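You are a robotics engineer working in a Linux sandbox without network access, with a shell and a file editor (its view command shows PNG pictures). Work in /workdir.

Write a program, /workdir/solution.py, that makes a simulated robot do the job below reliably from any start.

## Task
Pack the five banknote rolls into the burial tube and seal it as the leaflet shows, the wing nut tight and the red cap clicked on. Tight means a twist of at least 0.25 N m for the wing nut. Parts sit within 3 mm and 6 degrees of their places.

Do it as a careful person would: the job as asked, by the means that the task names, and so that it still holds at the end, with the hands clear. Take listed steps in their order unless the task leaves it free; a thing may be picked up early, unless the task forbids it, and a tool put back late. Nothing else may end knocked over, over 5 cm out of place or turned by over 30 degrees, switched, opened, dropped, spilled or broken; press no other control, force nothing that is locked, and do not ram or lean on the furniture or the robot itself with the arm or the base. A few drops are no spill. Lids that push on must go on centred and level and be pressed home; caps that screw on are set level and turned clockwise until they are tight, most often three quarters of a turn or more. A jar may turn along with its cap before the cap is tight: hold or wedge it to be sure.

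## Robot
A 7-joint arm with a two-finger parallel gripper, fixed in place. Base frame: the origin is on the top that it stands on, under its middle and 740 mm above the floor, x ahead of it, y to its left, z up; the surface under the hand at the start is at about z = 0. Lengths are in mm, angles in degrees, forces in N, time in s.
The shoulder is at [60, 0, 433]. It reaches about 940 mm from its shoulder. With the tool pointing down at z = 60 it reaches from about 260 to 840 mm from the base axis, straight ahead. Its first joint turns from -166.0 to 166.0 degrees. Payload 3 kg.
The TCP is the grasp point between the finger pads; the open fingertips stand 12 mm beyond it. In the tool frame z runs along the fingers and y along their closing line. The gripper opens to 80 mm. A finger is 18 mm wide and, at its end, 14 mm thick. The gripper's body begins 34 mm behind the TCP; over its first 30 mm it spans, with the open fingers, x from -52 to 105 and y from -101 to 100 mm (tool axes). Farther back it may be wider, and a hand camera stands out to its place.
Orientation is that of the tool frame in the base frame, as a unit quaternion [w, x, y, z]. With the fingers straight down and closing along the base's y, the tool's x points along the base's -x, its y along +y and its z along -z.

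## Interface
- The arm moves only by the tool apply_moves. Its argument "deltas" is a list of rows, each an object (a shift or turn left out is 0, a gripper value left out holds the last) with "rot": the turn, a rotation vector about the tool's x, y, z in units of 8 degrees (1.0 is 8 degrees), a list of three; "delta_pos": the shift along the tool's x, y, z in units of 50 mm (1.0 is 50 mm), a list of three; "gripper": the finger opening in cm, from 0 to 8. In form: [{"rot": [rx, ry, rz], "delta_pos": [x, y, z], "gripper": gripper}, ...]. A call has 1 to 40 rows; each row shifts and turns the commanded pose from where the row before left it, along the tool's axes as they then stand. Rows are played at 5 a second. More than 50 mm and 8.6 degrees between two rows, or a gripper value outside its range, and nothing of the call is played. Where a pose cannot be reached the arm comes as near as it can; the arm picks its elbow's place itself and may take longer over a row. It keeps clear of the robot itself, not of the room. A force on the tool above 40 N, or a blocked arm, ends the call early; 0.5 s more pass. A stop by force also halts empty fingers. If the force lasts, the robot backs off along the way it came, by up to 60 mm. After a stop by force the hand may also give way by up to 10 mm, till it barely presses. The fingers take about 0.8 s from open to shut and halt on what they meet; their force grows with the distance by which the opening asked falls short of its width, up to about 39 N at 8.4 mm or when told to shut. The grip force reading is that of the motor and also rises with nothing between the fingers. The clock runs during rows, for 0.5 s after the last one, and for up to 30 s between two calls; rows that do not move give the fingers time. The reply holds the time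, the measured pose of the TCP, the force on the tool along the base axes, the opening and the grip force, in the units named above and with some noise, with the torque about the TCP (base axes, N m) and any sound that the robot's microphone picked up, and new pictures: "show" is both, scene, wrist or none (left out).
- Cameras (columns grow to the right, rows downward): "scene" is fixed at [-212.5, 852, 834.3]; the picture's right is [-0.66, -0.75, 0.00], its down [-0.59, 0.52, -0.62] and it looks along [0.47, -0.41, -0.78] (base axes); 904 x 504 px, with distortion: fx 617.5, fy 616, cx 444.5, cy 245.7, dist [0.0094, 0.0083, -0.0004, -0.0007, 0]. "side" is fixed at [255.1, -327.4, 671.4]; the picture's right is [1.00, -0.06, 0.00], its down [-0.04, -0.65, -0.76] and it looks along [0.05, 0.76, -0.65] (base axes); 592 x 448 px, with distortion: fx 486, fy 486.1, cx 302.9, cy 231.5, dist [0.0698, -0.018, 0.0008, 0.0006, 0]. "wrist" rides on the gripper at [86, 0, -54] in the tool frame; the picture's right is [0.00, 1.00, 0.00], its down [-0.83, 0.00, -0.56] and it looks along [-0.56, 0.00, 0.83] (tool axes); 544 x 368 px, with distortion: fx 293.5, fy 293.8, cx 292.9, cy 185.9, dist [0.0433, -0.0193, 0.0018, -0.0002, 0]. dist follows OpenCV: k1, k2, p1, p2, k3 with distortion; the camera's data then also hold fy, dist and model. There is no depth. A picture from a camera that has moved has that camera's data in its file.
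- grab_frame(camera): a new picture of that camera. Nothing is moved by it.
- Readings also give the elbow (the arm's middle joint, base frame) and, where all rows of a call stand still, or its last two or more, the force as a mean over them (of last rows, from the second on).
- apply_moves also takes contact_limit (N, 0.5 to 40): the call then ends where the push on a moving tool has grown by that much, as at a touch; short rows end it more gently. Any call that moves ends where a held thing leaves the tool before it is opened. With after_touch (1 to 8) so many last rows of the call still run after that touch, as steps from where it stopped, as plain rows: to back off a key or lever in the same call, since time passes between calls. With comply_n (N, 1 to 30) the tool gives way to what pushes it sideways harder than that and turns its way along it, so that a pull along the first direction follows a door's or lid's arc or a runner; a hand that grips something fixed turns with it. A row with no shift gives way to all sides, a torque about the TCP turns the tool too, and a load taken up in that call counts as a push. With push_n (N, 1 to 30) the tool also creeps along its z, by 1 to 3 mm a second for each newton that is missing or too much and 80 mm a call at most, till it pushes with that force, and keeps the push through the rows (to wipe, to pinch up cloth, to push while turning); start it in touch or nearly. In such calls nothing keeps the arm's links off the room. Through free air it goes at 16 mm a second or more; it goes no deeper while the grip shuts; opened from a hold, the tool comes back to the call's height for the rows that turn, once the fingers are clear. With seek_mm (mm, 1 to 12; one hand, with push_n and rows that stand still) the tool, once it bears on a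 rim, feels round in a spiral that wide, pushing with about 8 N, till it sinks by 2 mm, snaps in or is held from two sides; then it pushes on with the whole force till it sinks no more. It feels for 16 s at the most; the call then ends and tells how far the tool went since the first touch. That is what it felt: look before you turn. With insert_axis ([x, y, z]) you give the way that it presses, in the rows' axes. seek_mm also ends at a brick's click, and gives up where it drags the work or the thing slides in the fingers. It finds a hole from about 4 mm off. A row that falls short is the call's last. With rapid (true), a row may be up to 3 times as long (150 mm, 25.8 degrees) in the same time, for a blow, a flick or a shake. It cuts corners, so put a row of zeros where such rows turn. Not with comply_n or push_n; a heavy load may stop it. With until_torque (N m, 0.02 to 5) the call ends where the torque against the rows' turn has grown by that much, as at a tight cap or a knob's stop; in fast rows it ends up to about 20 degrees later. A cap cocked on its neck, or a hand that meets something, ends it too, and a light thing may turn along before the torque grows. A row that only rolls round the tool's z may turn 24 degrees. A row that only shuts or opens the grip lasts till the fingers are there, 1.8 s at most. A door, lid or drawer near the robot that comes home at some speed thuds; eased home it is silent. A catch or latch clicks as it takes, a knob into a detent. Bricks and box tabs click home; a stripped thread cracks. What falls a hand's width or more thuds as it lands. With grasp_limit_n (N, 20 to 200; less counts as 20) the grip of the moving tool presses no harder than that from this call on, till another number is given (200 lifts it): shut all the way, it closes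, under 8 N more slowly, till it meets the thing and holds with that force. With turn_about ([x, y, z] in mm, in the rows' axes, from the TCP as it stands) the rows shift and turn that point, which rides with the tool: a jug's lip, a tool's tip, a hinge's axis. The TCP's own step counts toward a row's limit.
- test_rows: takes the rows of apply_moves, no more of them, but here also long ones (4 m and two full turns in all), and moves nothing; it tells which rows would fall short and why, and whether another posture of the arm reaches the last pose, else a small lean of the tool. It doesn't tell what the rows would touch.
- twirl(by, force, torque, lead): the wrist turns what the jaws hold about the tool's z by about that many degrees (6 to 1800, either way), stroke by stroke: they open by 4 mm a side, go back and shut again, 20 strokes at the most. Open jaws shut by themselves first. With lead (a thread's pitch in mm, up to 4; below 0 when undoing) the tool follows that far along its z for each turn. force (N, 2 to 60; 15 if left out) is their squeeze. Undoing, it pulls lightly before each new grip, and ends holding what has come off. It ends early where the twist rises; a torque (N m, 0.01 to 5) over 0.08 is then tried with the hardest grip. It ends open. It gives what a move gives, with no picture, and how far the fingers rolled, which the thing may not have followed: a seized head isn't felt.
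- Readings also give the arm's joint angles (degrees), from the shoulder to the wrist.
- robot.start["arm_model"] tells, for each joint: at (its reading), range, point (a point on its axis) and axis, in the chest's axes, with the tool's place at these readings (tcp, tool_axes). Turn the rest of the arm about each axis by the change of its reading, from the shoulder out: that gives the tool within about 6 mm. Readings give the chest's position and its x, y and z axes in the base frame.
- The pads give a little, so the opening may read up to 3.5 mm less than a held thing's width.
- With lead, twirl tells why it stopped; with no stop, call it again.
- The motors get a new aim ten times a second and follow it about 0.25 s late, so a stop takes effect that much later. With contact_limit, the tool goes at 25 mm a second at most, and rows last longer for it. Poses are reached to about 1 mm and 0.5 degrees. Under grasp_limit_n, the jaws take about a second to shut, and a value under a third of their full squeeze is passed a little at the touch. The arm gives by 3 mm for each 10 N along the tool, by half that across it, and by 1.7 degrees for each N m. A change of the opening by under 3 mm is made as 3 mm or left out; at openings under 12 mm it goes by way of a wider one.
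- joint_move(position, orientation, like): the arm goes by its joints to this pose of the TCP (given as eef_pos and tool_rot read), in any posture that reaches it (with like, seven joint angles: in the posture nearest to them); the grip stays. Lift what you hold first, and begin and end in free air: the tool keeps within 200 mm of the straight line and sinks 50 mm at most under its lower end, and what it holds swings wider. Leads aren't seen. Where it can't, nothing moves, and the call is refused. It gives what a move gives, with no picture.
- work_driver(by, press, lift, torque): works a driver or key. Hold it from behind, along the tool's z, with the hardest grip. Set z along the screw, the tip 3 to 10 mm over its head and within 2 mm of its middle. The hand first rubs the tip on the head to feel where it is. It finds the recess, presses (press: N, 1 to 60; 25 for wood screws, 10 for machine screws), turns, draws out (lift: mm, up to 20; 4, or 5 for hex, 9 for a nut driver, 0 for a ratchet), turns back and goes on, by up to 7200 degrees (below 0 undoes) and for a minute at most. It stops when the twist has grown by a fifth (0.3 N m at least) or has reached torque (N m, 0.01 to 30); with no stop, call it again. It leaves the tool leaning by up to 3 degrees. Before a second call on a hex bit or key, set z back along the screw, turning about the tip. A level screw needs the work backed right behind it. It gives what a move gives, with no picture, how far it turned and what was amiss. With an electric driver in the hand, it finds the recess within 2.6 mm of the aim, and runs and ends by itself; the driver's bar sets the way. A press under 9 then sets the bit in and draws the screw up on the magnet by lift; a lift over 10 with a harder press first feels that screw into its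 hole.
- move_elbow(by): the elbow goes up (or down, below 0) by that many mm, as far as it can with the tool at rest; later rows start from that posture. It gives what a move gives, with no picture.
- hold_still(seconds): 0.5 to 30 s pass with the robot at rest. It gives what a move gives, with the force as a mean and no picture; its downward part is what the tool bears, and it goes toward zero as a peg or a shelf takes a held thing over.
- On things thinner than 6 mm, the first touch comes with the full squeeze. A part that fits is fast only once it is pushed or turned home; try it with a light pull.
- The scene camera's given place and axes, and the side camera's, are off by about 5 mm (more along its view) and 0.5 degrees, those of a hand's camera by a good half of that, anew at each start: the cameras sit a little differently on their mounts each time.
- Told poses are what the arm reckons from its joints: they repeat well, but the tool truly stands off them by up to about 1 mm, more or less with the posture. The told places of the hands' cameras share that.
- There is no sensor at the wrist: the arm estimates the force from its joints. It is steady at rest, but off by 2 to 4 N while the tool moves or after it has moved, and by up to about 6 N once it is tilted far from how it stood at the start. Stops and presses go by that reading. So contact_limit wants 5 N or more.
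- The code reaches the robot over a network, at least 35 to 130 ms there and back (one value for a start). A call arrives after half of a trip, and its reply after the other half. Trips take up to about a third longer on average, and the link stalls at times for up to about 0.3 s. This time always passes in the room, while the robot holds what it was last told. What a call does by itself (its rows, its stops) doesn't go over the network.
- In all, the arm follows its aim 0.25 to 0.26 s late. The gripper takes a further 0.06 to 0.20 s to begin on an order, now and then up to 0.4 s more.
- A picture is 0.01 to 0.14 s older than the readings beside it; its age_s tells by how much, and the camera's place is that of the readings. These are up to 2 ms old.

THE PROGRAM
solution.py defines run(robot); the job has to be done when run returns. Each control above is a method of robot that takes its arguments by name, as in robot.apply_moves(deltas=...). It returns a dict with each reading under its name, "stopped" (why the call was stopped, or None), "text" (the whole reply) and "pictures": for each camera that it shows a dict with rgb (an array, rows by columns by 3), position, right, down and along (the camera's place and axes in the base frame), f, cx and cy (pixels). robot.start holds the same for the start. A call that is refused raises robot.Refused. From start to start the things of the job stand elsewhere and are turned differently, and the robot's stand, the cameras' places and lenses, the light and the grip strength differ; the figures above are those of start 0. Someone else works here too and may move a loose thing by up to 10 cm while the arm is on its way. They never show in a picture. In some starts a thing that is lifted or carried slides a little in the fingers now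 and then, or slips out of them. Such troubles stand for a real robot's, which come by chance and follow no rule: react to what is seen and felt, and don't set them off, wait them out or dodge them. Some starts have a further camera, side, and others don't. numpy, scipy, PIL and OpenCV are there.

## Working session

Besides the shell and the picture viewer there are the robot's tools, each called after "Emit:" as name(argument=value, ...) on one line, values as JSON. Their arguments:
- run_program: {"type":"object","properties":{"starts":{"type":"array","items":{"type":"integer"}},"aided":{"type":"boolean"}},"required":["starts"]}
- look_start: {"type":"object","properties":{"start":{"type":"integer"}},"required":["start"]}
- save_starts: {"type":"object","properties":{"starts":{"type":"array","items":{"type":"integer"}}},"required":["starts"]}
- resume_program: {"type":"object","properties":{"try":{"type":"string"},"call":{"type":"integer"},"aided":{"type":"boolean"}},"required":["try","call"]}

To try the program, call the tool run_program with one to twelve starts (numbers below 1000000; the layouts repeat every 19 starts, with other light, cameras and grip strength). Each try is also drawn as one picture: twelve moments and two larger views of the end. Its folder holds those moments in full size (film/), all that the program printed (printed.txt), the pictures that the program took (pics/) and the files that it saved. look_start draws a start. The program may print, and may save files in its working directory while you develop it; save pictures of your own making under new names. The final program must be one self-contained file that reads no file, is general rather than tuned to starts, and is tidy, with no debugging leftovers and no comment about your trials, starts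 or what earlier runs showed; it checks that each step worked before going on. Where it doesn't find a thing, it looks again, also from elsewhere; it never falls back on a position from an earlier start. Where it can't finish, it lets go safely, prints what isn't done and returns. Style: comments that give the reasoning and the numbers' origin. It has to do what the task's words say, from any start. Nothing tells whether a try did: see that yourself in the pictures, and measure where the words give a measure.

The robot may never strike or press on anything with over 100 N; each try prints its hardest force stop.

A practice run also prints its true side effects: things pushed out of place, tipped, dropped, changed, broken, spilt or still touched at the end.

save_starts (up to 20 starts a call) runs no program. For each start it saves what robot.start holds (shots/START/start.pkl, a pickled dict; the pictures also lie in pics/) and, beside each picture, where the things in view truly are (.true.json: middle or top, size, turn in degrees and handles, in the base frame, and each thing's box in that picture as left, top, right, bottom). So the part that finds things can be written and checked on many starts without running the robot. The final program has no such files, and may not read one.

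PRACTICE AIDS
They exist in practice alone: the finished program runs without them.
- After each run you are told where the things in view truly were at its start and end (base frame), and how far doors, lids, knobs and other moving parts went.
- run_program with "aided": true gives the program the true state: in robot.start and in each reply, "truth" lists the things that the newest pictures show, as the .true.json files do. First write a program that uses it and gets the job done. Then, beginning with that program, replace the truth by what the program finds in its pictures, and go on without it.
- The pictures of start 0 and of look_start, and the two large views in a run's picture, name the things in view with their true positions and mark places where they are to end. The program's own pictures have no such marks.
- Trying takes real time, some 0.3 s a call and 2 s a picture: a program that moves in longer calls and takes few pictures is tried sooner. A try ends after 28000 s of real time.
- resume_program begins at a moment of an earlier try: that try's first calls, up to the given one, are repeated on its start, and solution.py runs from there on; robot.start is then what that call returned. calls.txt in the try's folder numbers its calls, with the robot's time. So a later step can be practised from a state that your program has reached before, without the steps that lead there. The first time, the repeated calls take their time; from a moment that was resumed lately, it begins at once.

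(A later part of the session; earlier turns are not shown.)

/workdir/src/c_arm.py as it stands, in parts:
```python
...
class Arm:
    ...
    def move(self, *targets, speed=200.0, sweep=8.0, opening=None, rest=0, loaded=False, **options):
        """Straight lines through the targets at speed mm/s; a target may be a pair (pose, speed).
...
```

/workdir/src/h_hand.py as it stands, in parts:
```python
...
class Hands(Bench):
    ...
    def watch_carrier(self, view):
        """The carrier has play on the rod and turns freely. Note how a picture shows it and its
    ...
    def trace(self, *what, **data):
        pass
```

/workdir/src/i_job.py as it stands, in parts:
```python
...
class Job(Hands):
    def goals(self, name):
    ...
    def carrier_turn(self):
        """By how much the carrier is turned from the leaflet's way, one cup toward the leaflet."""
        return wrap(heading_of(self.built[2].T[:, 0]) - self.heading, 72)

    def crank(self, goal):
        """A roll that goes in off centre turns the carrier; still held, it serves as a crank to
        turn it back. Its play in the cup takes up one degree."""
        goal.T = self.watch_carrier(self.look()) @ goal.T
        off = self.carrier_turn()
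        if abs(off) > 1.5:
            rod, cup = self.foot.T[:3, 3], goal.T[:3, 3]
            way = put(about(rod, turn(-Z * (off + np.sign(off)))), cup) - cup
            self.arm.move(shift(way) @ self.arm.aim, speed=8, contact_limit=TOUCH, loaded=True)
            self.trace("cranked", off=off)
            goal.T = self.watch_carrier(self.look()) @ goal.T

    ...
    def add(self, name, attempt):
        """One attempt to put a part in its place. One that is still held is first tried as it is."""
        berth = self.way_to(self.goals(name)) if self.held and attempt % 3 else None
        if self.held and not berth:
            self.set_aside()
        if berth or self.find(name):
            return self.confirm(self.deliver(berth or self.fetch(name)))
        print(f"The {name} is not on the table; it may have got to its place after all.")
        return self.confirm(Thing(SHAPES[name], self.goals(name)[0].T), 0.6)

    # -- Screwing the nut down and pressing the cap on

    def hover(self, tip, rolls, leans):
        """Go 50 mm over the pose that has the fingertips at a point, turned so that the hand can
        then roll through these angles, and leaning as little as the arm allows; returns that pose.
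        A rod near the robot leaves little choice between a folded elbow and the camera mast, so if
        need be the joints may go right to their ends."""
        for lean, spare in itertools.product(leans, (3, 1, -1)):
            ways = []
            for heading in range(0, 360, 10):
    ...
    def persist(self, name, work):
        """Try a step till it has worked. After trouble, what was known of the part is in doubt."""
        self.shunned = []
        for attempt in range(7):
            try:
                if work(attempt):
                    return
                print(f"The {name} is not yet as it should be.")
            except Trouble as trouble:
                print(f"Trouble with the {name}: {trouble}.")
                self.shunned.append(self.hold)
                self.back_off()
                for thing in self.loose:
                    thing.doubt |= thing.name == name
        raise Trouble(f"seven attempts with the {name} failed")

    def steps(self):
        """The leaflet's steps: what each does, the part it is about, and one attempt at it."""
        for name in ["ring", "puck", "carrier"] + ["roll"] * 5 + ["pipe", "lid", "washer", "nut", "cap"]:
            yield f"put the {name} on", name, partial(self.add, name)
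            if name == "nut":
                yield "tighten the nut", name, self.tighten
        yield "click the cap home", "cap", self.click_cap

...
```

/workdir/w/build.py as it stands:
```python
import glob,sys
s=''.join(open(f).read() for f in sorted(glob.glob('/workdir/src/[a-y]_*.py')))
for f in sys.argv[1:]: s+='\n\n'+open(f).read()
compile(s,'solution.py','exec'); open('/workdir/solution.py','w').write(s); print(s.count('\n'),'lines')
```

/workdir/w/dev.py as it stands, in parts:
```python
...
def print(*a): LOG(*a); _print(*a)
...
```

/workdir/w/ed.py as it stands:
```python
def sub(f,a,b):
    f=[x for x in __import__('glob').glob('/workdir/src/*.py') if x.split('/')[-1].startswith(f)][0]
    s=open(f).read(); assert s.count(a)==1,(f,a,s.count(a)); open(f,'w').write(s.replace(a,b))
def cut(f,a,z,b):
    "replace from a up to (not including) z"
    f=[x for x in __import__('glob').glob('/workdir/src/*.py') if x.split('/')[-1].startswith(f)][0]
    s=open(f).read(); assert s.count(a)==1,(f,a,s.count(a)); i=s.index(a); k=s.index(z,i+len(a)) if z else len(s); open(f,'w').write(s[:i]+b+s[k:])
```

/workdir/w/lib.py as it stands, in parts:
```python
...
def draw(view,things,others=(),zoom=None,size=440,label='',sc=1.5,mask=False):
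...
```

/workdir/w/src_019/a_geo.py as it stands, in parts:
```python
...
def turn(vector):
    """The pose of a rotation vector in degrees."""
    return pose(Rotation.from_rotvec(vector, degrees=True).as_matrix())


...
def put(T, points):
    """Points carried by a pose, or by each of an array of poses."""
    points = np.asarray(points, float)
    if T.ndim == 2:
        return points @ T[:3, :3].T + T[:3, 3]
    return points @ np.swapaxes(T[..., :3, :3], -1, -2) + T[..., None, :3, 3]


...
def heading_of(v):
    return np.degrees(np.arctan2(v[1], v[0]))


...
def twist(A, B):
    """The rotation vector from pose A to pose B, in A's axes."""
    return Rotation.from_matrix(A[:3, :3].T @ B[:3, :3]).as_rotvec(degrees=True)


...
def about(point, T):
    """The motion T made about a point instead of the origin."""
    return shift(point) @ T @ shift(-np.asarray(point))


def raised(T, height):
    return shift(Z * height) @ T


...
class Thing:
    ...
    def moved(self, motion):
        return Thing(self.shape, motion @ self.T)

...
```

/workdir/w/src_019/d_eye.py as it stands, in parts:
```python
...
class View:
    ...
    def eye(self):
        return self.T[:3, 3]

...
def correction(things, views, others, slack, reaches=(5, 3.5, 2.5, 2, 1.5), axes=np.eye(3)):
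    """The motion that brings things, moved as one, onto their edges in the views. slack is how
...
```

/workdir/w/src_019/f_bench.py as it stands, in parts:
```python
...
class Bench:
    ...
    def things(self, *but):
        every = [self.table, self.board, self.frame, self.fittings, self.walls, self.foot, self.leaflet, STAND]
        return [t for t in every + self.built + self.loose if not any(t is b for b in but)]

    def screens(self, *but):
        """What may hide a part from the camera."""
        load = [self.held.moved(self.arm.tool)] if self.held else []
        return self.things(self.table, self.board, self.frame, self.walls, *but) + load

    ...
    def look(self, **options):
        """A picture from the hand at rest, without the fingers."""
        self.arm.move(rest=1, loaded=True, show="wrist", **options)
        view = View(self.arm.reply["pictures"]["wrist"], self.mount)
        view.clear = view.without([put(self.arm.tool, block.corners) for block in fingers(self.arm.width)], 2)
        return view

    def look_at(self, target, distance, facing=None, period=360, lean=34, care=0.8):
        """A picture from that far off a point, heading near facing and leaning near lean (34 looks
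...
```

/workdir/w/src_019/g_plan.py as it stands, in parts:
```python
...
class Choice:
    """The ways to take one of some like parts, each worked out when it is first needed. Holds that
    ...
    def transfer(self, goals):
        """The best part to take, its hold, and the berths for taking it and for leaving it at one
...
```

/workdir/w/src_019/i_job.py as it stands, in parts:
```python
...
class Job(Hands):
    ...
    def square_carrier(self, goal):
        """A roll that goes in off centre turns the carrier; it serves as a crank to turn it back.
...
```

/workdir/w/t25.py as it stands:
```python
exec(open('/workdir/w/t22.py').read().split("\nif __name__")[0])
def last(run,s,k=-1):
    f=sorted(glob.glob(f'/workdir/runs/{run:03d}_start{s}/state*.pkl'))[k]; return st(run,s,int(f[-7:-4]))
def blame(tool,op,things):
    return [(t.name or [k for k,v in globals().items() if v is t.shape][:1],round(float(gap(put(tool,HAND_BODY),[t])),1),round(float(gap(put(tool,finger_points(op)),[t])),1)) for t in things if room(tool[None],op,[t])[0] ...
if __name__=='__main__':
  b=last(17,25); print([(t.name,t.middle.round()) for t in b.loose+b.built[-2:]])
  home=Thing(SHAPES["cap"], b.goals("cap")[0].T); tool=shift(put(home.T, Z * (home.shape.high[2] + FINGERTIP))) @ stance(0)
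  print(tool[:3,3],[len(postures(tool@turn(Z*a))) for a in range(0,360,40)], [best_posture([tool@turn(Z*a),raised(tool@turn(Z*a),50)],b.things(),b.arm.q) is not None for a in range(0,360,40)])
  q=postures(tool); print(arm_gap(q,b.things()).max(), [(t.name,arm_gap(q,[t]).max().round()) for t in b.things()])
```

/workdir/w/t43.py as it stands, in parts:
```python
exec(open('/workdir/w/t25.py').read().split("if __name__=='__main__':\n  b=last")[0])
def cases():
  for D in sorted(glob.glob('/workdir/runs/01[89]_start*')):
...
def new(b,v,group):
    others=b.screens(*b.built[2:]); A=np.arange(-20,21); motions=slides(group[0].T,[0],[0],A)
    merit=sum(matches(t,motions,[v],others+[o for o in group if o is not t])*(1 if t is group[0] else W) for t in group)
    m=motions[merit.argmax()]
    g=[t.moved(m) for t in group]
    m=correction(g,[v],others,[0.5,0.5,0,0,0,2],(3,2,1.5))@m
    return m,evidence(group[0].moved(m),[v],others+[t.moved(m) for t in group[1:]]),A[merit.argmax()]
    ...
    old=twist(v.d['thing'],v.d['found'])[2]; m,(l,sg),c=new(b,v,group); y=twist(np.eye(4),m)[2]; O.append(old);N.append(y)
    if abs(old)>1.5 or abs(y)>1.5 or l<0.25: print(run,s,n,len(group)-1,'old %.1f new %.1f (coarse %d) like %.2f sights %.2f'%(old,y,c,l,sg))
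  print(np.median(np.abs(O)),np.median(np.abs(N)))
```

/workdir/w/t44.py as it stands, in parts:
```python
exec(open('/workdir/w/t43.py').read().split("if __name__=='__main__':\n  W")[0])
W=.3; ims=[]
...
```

```bash
cd /workdir && export OMP_NUM_THREADS=1 OPENBLAS_NUM_THREADS=1 && cat > w/t45.py <<'E'
exec(open('/workdir/w/t43.py').read().split("if __name__=='__main__':\n  W")[0])
W=.3; ims=[]; N=[]
for run,s,n,b,v,group in cases():
    y0=heading_of(v.d['thing'][:,0])-heading_of(b.built[2].T[:,0]); m=about(b.foot.T[:3,3],turn(Z*y0)); b.built[2:]=[t.moved(m) for t in b.built[2:]]
    g=[b.foot,b.frame]+b.built[:2]
    e=correction(g,[v],b.screens(*g),[2,2,.5,.1,.1,.3],(4,3,2,1.5))
    group=[t.moved(e) for t in b.built[2:]]
    old=twist(v.d['thing'],v.d['found'])[2]; m,(l,sg),c=new(b,v,group); y=twist(np.eye(4),m)[2]; N.append((y,l))
    if abs(old)>1.5 or abs(y)>1.5 or l<0.25: print(run,s,n,len(group)-1,'old %.1f new %.1f (coarse %d) like %.2f sights %.2f'%(old,y,c,l,sg),(put(e,b.built[2].middle)-b.built[2].middle).round(1),(v.d['thing'][:3,3]-b.built[2].T[:3,3]).round(1))
    if (s,n) in ((58,218),(58,223),(58,225),(58,273),(58,285),(41,208),(65,192),(38,152)): ims.append(draw(v,[t.moved(m) for t in group]+[t.moved(e) for t in g],b.screens(*g,*b.built),zoom=b.built[0] if s==58 else group[0],size=420,label=f'{s} {n}'))
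print(np.median(np.abs(N),0),np.mean(np.abs(N),0))
mos(ims,'w/m.png',4,gain=False)
E
python3 w/t45.py
```

```text
18 38 149 3 old -3.7 new 0.3 (coarse 0) like 0.26 sights 0.37 [ 0.5 -0.9 -0.3] [ 0.5 -1.  -0.2]
18 38 152 3 old 1.6 new 3.3 (coarse 3) like 0.30 sights 0.44 [ 0.5 -0.9 -0.8] [ 0.4 -0.3 -0.2]
18 38 154 3 old 1.5 new 1.9 (coarse 2) like 0.32 sights 0.44 [ 0.5 -0.8 -0.6] [ 0.5 -0.9 -0.5]
18 41 105 0 old -2.6 new -2.6 (coarse -3) like 0.53 sights 0.66 [-0.1 -0.4 -0.1] [-0.  -0.4 -0.2]
18 41 166 3 old 0.4 new 1.6 (coarse 1) like 0.39 sights 0.50 [ 0.2  0.3 -0.3] [ 0.3  0.8 -0.2]
18 41 206 4 old -2.3 new -0.1 (coarse 0) like 0.38 sights 0.58 [-0.1 -0.   0.4] [-0.1 -0.2  0.5]
18 41 208 4 old -0.8 new 6.1 (coarse 7) like 0.34 sights 0.58 [-0.4  0.2  0.2] [-1.   0.1  0.3]
18 42 119 0 old -4.5 new -5.9 (coarse -6) like 0.31 sights 0.67 [-0.  -0.1 -0. ] [ 0.2 -0.3 -0. ]
18 42 121 0 old 4.6 new 3.0 (coarse 3) like 0.33 sights 0.66 [-0.  -0.4 -0.4] [ 1.2 -0.6 -0.4]
18 42 141 1 old -10.0 new -10.4 (coarse -11) like 0.27 sights 0.60 [-0.   0.3 -0. ] [-0.1  0.6 -0.1]
18 42 143 1 old 8.3 new 7.1 (coarse 7) like 0.23 sights 0.58 [-0.3  0.3  0. ] [-1.2  0.5  0.1]
18 42 221 4 old 2.8 new -0.1 (coarse 0) like 0.31 sights 0.58 [-0.3  0.4 -0.2] [-0.3  0.3  0.2]
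18 43 210 4 old -0.6 new -0.8 (coarse -1) like 0.24 sights 0.43 [ 0.3 -0.3 -0.2] [ 0.6 -0.6  0.1]
18 44 81 0 old 13.5 new 13.5 (coarse 13) like 0.56 sights 0.71 [-0.3 -0.5  0.2] [-0.4 -0.5  0.2]
18 44 86 0 old 1.5 new 1.5 (coarse 2) like 0.56 sights 0.66 [ 0.4 -0.5 -0. ] [-0.7 -0.6 -0.1]
18 44 88 0 old -13.3 new -13.3 (coarse -12) like 0.53 sights 0.63 [ 0.2 -0.3 -0.3] [-0.8 -0.4 -0.5]
18 44 106 1 old -2.4 new -2.4 (coarse -3) like 0.46 sights 0.58 [-0.4  0.2 -0.3] [-0.3  0.4 -0.4]
18 44 125 2 old 2.0 new -0.6 (coarse -1) like 0.37 sights 0.58 [-0.   0.  -0.3] [0.2 0.3 0.7]
18 44 143 3 old -1.7 new -0.3 (coarse 0) like 0.38 sights 0.52 [ 0.   0.3 -0.5] [0.4 0.2 0.5]
18 44 145 3 old 1.5 new 2.9 (coarse 3) like 0.39 sights 0.52 [-0.3  0.5 -0.4] [-0.   0.5 -0.1]
18 44 158 4 old 0.6 new 1.8 (coarse 2) like 0.38 sights 0.62 [-0.1  0.  -0.1] [-0.2 -0.1  0.1]
18 44 160 4 old 1.7 new 0.1 (coarse 0) like 0.32 sights 0.57 [-0.2 -0.1  0. ] [-0.1 -0.   0.9]
18 44 165 4 old -0.1 new -2.2 (coarse -2) like 0.21 sights 0.54 [-0.1 -0.   0.1] [0.6 0.1 0.3]
18 49 85 0 old 2.0 new 2.1 (coarse 3) like 0.47 sights 0.57 [-0.3  0.  -0.2] [-0.3  0.3 -0. ]
18 49 106 1 old 0.1 new -1.7 (coarse -2) like 0.22 sights 0.55 [-0.3 -0.4 -0.1] [ 0.1  0.4 -0.3]
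18 49 108 1 old -0.5 new -4.0 (coarse -4) like 0.21 sights 0.55 [-0.2 -0.2 -0. ] [0.1 0.4 0.2]
18 51 195 4 old -0.1 new 0.2 (coarse 1) like 0.24 sights 0.57 [-1.5 -0.3  0.2] [-0.7  0.1  1. ]
19 58 91 0 old 10.6 new 10.5 (coarse 10) like 0.50 sights 0.59 [ 0.4  0.7 -0.3] [ 0.4  0.7 -0.3]
19 58 141 2 old 0.1 new -0.0 (coarse 0) like 0.17 sights 0.67 [-0.6 -0.5 -0. ] [ 0.3 -0.6  0.9]
19 58 223 3 old -6.0 new -10.2 (coarse -10) like 0.23 sights 0.69 [-0.1  0.4  0.2] [-0.1  0.1  0.7]
19 58 225 3 old 0.1 new 0.1 (coarse 0) like 0.21 sights 0.68 [-0.1  0.3  0.2] [-0.1  0.5  0.6]
19 58 273 4 old 3.8 new 3.0 (coarse 4) like 0.26 sights 0.59 [-0.4  0.9  0.7] [ 0.5 -0.1  0.5]
19 58 285 4 old 3.6 new 3.7 (coarse 4) like 0.36 sights 0.58 [-0.2  0.8 -0. ] [0.4 0.9 0.3]
19 60 125 1 old 3.0 new -0.0 (coarse 0) like 0.25 sights 0.61 [-0.9 -0.3 -0.1] [-1.  -0.   0.1]
19 60 127 1 old -3.9 new -4.5 (coarse -5) like 0.28 sights 0.61 [-1.   0.  -0.2] [-0.5  0.6 -0.4]
19 60 210 4 old 1.6 new 1.1 (coarse 1) like 0.30 sights 0.60 [-0.8 -1.1  0.8] [-1.4 -1.7  1.1]
19 64 191 4 old 2.9 new 0.5 (coarse 0) like 0.31 sights 0.58 [-0.4 -0.4  0.4] [-0.3 -0.2  0.9]
19 65 190 4 old -3.9 new 0.3 (coarse 0) like 0.28 sights 0.39 [ 0.1  0.4 -0.3] [ 0.2  0.3 -0.1]
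19 65 192 4 old 5.3 new 6.9 (coarse 7) like 0.30 sights 0.39 [ 0.2  0.2 -0.1] [ 0.5  0.3 -0.4]
19 66 141 3 old -1.7 new 0.0 (coarse 0) like 0.38 sights 0.50 [-0.1 -0.1 -0.1] [0.4 0.2 0.4]
19 67 159 3 old -0.0 new 3.5 (coarse 4) like 0.15 sights 0.90 [-1.1  1.5  0.3] [0.5 0.6 0.8]
19 67 197 4 old -2.2 new -0.1 (coarse 0) like 0.37 sights 0.47 [ 0.5 -0.1 -0.1] [ 0.5 -0.3 -0.2]
19 69 229 4 old -1.8 new 0.0 (coarse 0) like 0.31 sights 0.56 [ 0.1 -0.1  0.1] [0.2 0.  0.1]
19 71 86 0 old 2.3 new 2.3 (coarse 2) like 0.48 sights 0.60 [ 0.3 -0.2 -0.2] [ 0.3 -0.1 -0.4]
19 71 106 1 old -1.4 new -1.6 (coarse -2) like 0.46 sights 0.54 [ 0.3  0.3 -0.3] [-0.   0.4 -0.4]
19 72 106 1 old -1.6 new -1.8 (coarse -2) like 0.34 sights 0.76 [-0.9  0.2  0.1] [-0.8 -0.2  0.9]
19 74 153 1 old -2.1 new -2.1 (coarse -2) like 0.46 sights 0.59 [-0.6  0.7 -0.4] [-0.6  0.7 -0.4]
19 74 155 1 old 1.9 new 1.7 (coarse 1) like 0.45 sights 0.58 [-0.2  0.8 -0.3] [-0.3  0.6 -0.1]
19 75 191 3 old -0.1 new 0.0 (coarse 0) like 0.21 sights 0.90 [-1.  -0.9  0.3] [-0.1 -0.   0.9]
19 75 227 4 old 4.6 new -0.4 (coarse 0) like 0.36 sights 0.57 [ 0.2  0.4 -0.1] [0.2 0.3 0.5]
[0.18 0.44] [0.65 0.43]
```

View /workdir/w/m.png

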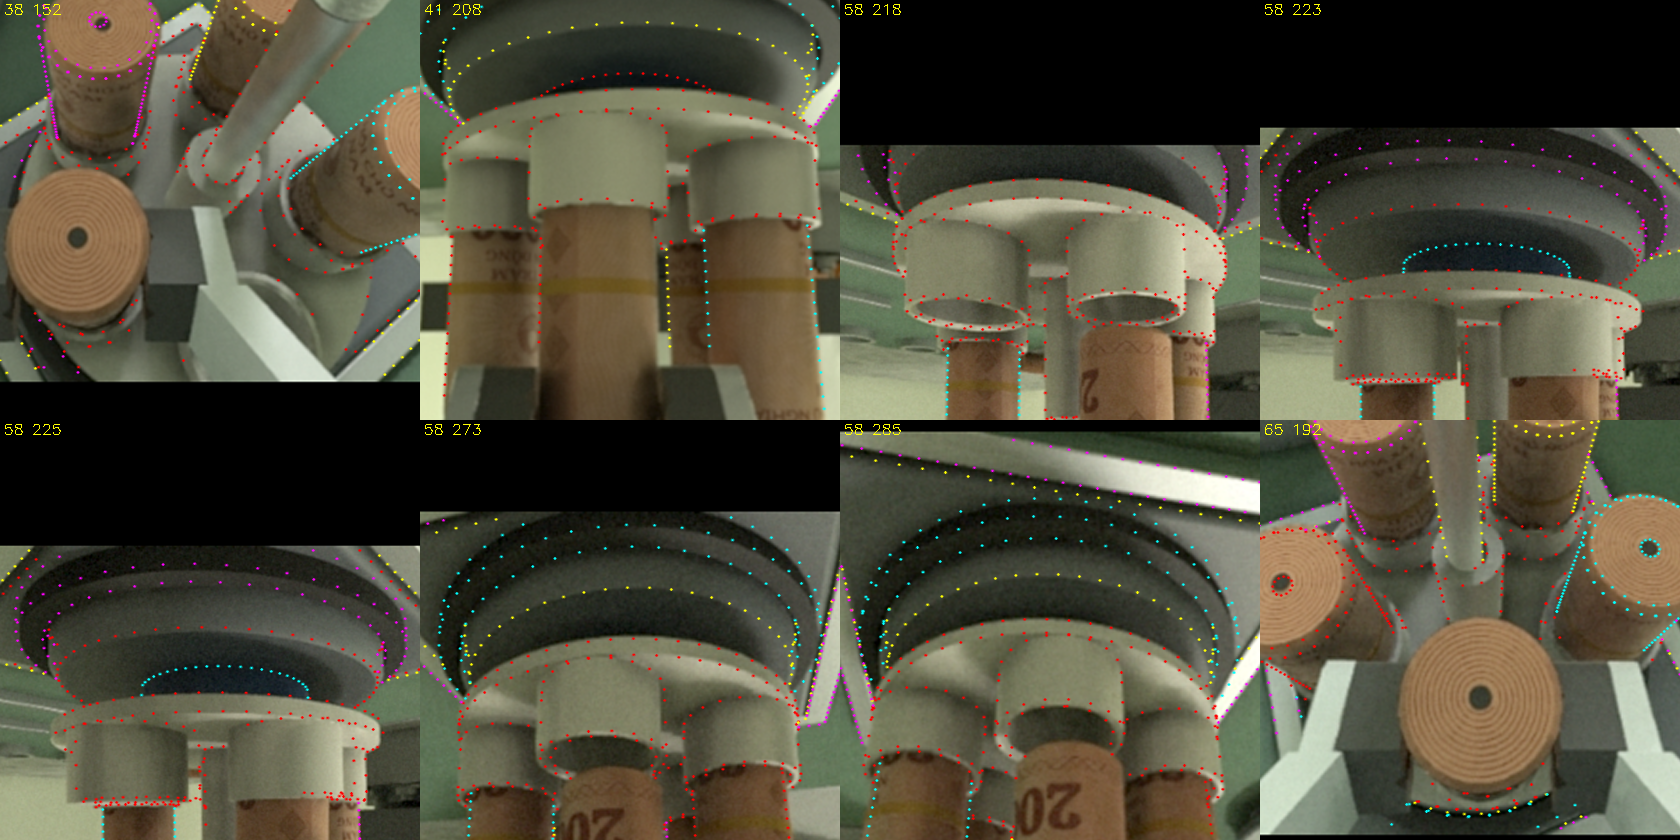

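```bash
cd /workdir && export OMP_NUM_THREADS=1 OPENBLAS_NUM_THREADS=1 && python3 - <<'E'
exec(open('w/ed.py').read())
sub('i','''        goal.T = self.watch_carrier(self.look()) @ goal.T
        off = self.carrier_turn()
''','''        self.arm.move(raised(self.arm.tool, 1), speed=10)       # pressed on, the carrier would tilt
        goal.T = self.watch_carrier(self.look()) @ goal.T
        off = self.carrier_turn()
''')
sub('i','''    # -- Screwing the nut down and pressing the cap on
''','''    def square_carrier(self, attempt):
        """See from above that the full carrier stands square: 3 degrees put a roll 2 mm off its
        place. If it doesn't, the last roll is put in once more, which cranks it."""
        if len(self.built) < 8 and not self.add("roll", attempt):
            return False
        self.watch_carrier(self.look_at(self.built[2].middle, 260))
        self.trace("square", off=self.carrier_turn())
        if abs(self.carrier_turn()) < 3:
            return True
        roll = self.built.pop()
        again = attempt < 3 and Choice([roll], self.things(), self.arm.q).transfer(self.goals("roll"))
        (self.loose if again else self.built).append(roll)
        return not again

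    # -- Screwing the nut down and pressing the cap on
''')
sub('i','''            yield f"put the {name} on", name, partial(self.add, name)
''','''            if name == "pipe":
                yield "square the carrier", "roll", self.square_carrier
            yield f"put the {name} on", name, partial(self.add, name)
''')
sub('i','''            except Trouble as trouble:
                print(f"Trouble with''','''            except (Trouble, self.robot.Refused) as trouble:
                print(f"Trouble with''')
E
cat w/mock.py | head -60; python3 w/build.py w/dev.py
```

```text
# kinematic stand-in for smoke tests: python3 w/mock.py START [dev files]
exec(open('/workdir/w/t9.py').read().split("if __name__")[0])
COL=dict(ring=(45,45,45),puck=(80,115,170),carrier=(150,150,130),roll=(190,142,100),pipe=(130,135,135),lid=(95,98,98),washer=(160,160,150),nut=(170,170,160),cap=(170,40,40))
@lru_cache(None)
def faces(shape):
    F=[]
    for s in shape.solids:
        if isinstance(s,Tube):
            a=np.linspace(0,2*np.pi,29); o=np.c_[np.cos(a),np.sin(a),0*a]; C=lambda r,z:np.r_[s.at,z]+r*o
            zs=np.linspace(s.z0,s.z1,int((s.z1-s.z0)/25)+2)
            L=[C(s.bore,s.z0)]+[C(s.radius_at(z),z) for z in zs]+[C(s.bore,z) for z in zs[::-1]]
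            for A,B in zip(L,L[1:]): F+=[[A[i],A[i+1],B[i+1],B[i]] for i in range(28)]
        else:
            h=ConvexHull(s.corners)
            for t,e in zip(h.simplices,h.equations):
                p=s.corners[t]; p=p if np.cross(p[1]-p[0],p[2]-p[0])@e[:3]>0 else p[::-1]; F.append([p[0],p[1],p[2],p[2]])
    return np.array(F)
class Mock:
    class Refused(Exception): pass
    def __init__(s,n):
        s.b=bench(n); s.start=tr.start(n); s.q=np.array(s.start['joint angles']); s.T=s.b.arm.tool.copy(); s.w=80.; s.held=None; s.clock=0; s.rng=np.random.default_rng(n); s.cam=s.b.camera; s.least=(9,''); s.n=0; s.slip=float(os.environ.get('SLIP',0)); s.turned=0
        s.L=s.b.loose; B=s.b.board.T
        for k in range(5-sum(t.name=='roll' for t in s.L)): s.L.append(Thing(SHAPES['roll'],B@shift([-110+55*(4-k),295,8])))
        for k,nm in enumerate(set(SHAPES)-{t.name for t in s.L}): s.L.append(Thing(SHAPES[nm],B@shift([-60+70*k,-265,8])))
    def picture(s):
        p=dict(s.start['pictures']['wrist']); C=s.T@s.cam; p.update(position=C[:3,3],right=C[:3,0],down=C[:3,1],along=C[:3,2]); v=View(p); b=s.b
        im=np.full((368*2,544*2,3),(110,110,102),np.uint8); P=lambda x:((v.pixels(x)*2+.5).clip(-4000,4000)*8).astype(np.int32)
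        def rect(hx,hy,z,x,c):
            g=put(b.board.T,np.concatenate([np.linspace(a,e,30) for a,e in rectangle(hx,hy,z,x)])); cv2.fillPoly(im,[P(g[(g-v.eye)@v.T[:3,2]>20])],c,8,3) if ((g-v.eye)@v.T[:3,2]>20).sum()>2 else 0
        rect(150,350,8,0,(150,150,140)); rect(144,344,8,0,(70,105,72)); rect(68.6,68.6,16,30,(180,180,165)); rect(60.8,60.8,16,30,(80,82,82))
        items=[(t,COL[t.name]) for t in s.L]+[(b.fittings,(170,170,160)),(Thing(Shape(FOOT.solids[1:]),b.foot.T) if not hasattr(s,'ft') else s.ft,(105,108,108)),(b.leaflet,(200,200,185))]; s.ft=items[-2][0]
        items.append((Thing(Shape(fingers(s.w)),s.T),(70,70,70)))
        F=np.concatenate([put(t.T,faces(t.shape)) for t,c in items]); c=np.concatenate([np.tile(c,(len(faces(t.shape)),1)) for t,c in items])
        N=unit(np.cross(F[:,2]-F[:,0],F[:,3]-F[:,1])); M=F.mean(1); k=((N*(v.eye-M)).sum(1)>0)&(((F-v.eye)@v.T[:3,2]).min(1)>15)
        F,c,N,M=F[k],c[k],N[k],M[k]; c=c*(.65+.35*N@unit(np.array([.3,.4,1.])))[:,None]*(1+.002*M[:,2:].clip(0,60)); U=P(F)
        for i in np.argsort(-F[:,:,2].max(1)*-3-norm(M-v.eye,axis=1)): cv2.fillConvexPoly(im,U[i],c[i].tolist(),8,3)
        p['rgb']=(blur(cv2.resize(im,None,fx=.5,fy=.5,interpolation=cv2.INTER_AREA).astype(np.float32),.6)+s.rng.normal(0,1.5,(368,544,3))).clip(0,255).astype(np.uint8); return p
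    def reply(s,show=None,stopped=None):
        x,y,z,w=Rotation.from_matrix(s.T[:3,:3]).as_quat(); s.n+=1
        return {'eef_pos':s.T[:3,3].copy(),'tool_rot':[w,x,y,z],'width':s.w,'joint angles':s.q,'force':[0,0,0],'torque':[0,0,max(0,s.turned-2160)*.02+s.rng.normal()*.1],'grasp_force':0,'clock':s.clock,'stopped':stopped,'text':'','pictures':{'wrist':s.picture()} if show else {},
          'truth':[dict(name=t.name,centre=t.middle,tilt=round(tilt_of(t.T))) for t in s.L]}
    def go(s,T,q):
        s.T,s.q=T,q
        if s.held is not None: s.L[s.held[0]]=Thing(s.L[s.held[0]].shape,T@s.held[1])
        b=s.b; fixed=[b.table,b.board,b.frame,b.fittings,b.walls,b.foot,b.leaflet,STAND]
        g=min(gap(put(T,HAND_BODY),fixed+s.L,far=5),gap(put(T,finger_points(round(s.w))),fixed,far=5),arm_gap(q,fixed)+8)
        if g<0.3 and s.least[1]!=s.n: print(f'  !! call {s.n+1} gap {g:.1f}'); s.least=(g,s.n)
    def drop(s):
        i=s.held[0]; t=s.L[i]; s.held=None; b=s.b; off=t.T[:2,3]-b.foot.T[:2,3]; R=t.T[:3,:3]; R=swing(R[:,2],Z)[:3,:3]@R if tilt_of(t.T)<40 else R
        if norm(off)<3: s.L[i]=Thing(t.shape,pose(R,put(b.foot.T,Z*(SEATS[t.name]-(t.name=='nut')*min(7.5,s.turned/288)))))
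        elif t.name=='roll' and norm(t.middle[:2]-b.foot.T[:2,3])<40: s.L[i]=Thing(t.shape,pose(np.eye(3),np.r_[t.middle[:2],50]))
        else: t=Thing(t.shape,pose(R,t.T[:3,3])); s.L[i]=t.moved(shift(Z*(b.level(t.middle)-t.skin[:,2].min())))
    def apply_moves(s,deltas,show=None,**o):
        assert 1<=len(deltas)<=40
        for r in deltas:
            s.clock+=.2
            if 'gripper' in r:
                w=r['gripper']*10; assert 0<=w<=80
                if s.held is not None and w>s.w: s.drop()
                if s.held is None:
2169 lines
```

```bash
cd /workdir && export OMP_NUM_THREADS=1 OPENBLAS_NUM_THREADS=1 && time python3 w/mock.py 14 w/dev.py 2>&1 | tail -12
```

```text
The cap is not yet as it should be.
The cap is not yet as it should be.
The tube is packed and sealed.
end 418 calls 143 s [('ring', 0.0, 0.0, 10.0), ('puck', 0.0, 0.0, 24.0), ('carrier', 0.0, 0.0, 38.0), ('roll', 35.0, 0.0, 42.0), ('roll', 11.0, -33.0, 42.0), ('roll', -28.0, 21.0, 42.0), ('roll', -28.0, -20.0, 42.0), ('roll', 11.0, 34.0, 42.0), ('pipe', 0.0, 0.0, 16.0), ('lid', 0.0, 0.0, 116.0), ('washer', 0.0, 0.0, 148.0), ('nut', 0.0, 0.0, 156.0), ('cap', 0.0, 0.0, 177.0)]
real	2m23.490s
user	2m23.172s
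sys	0m0.342s
```

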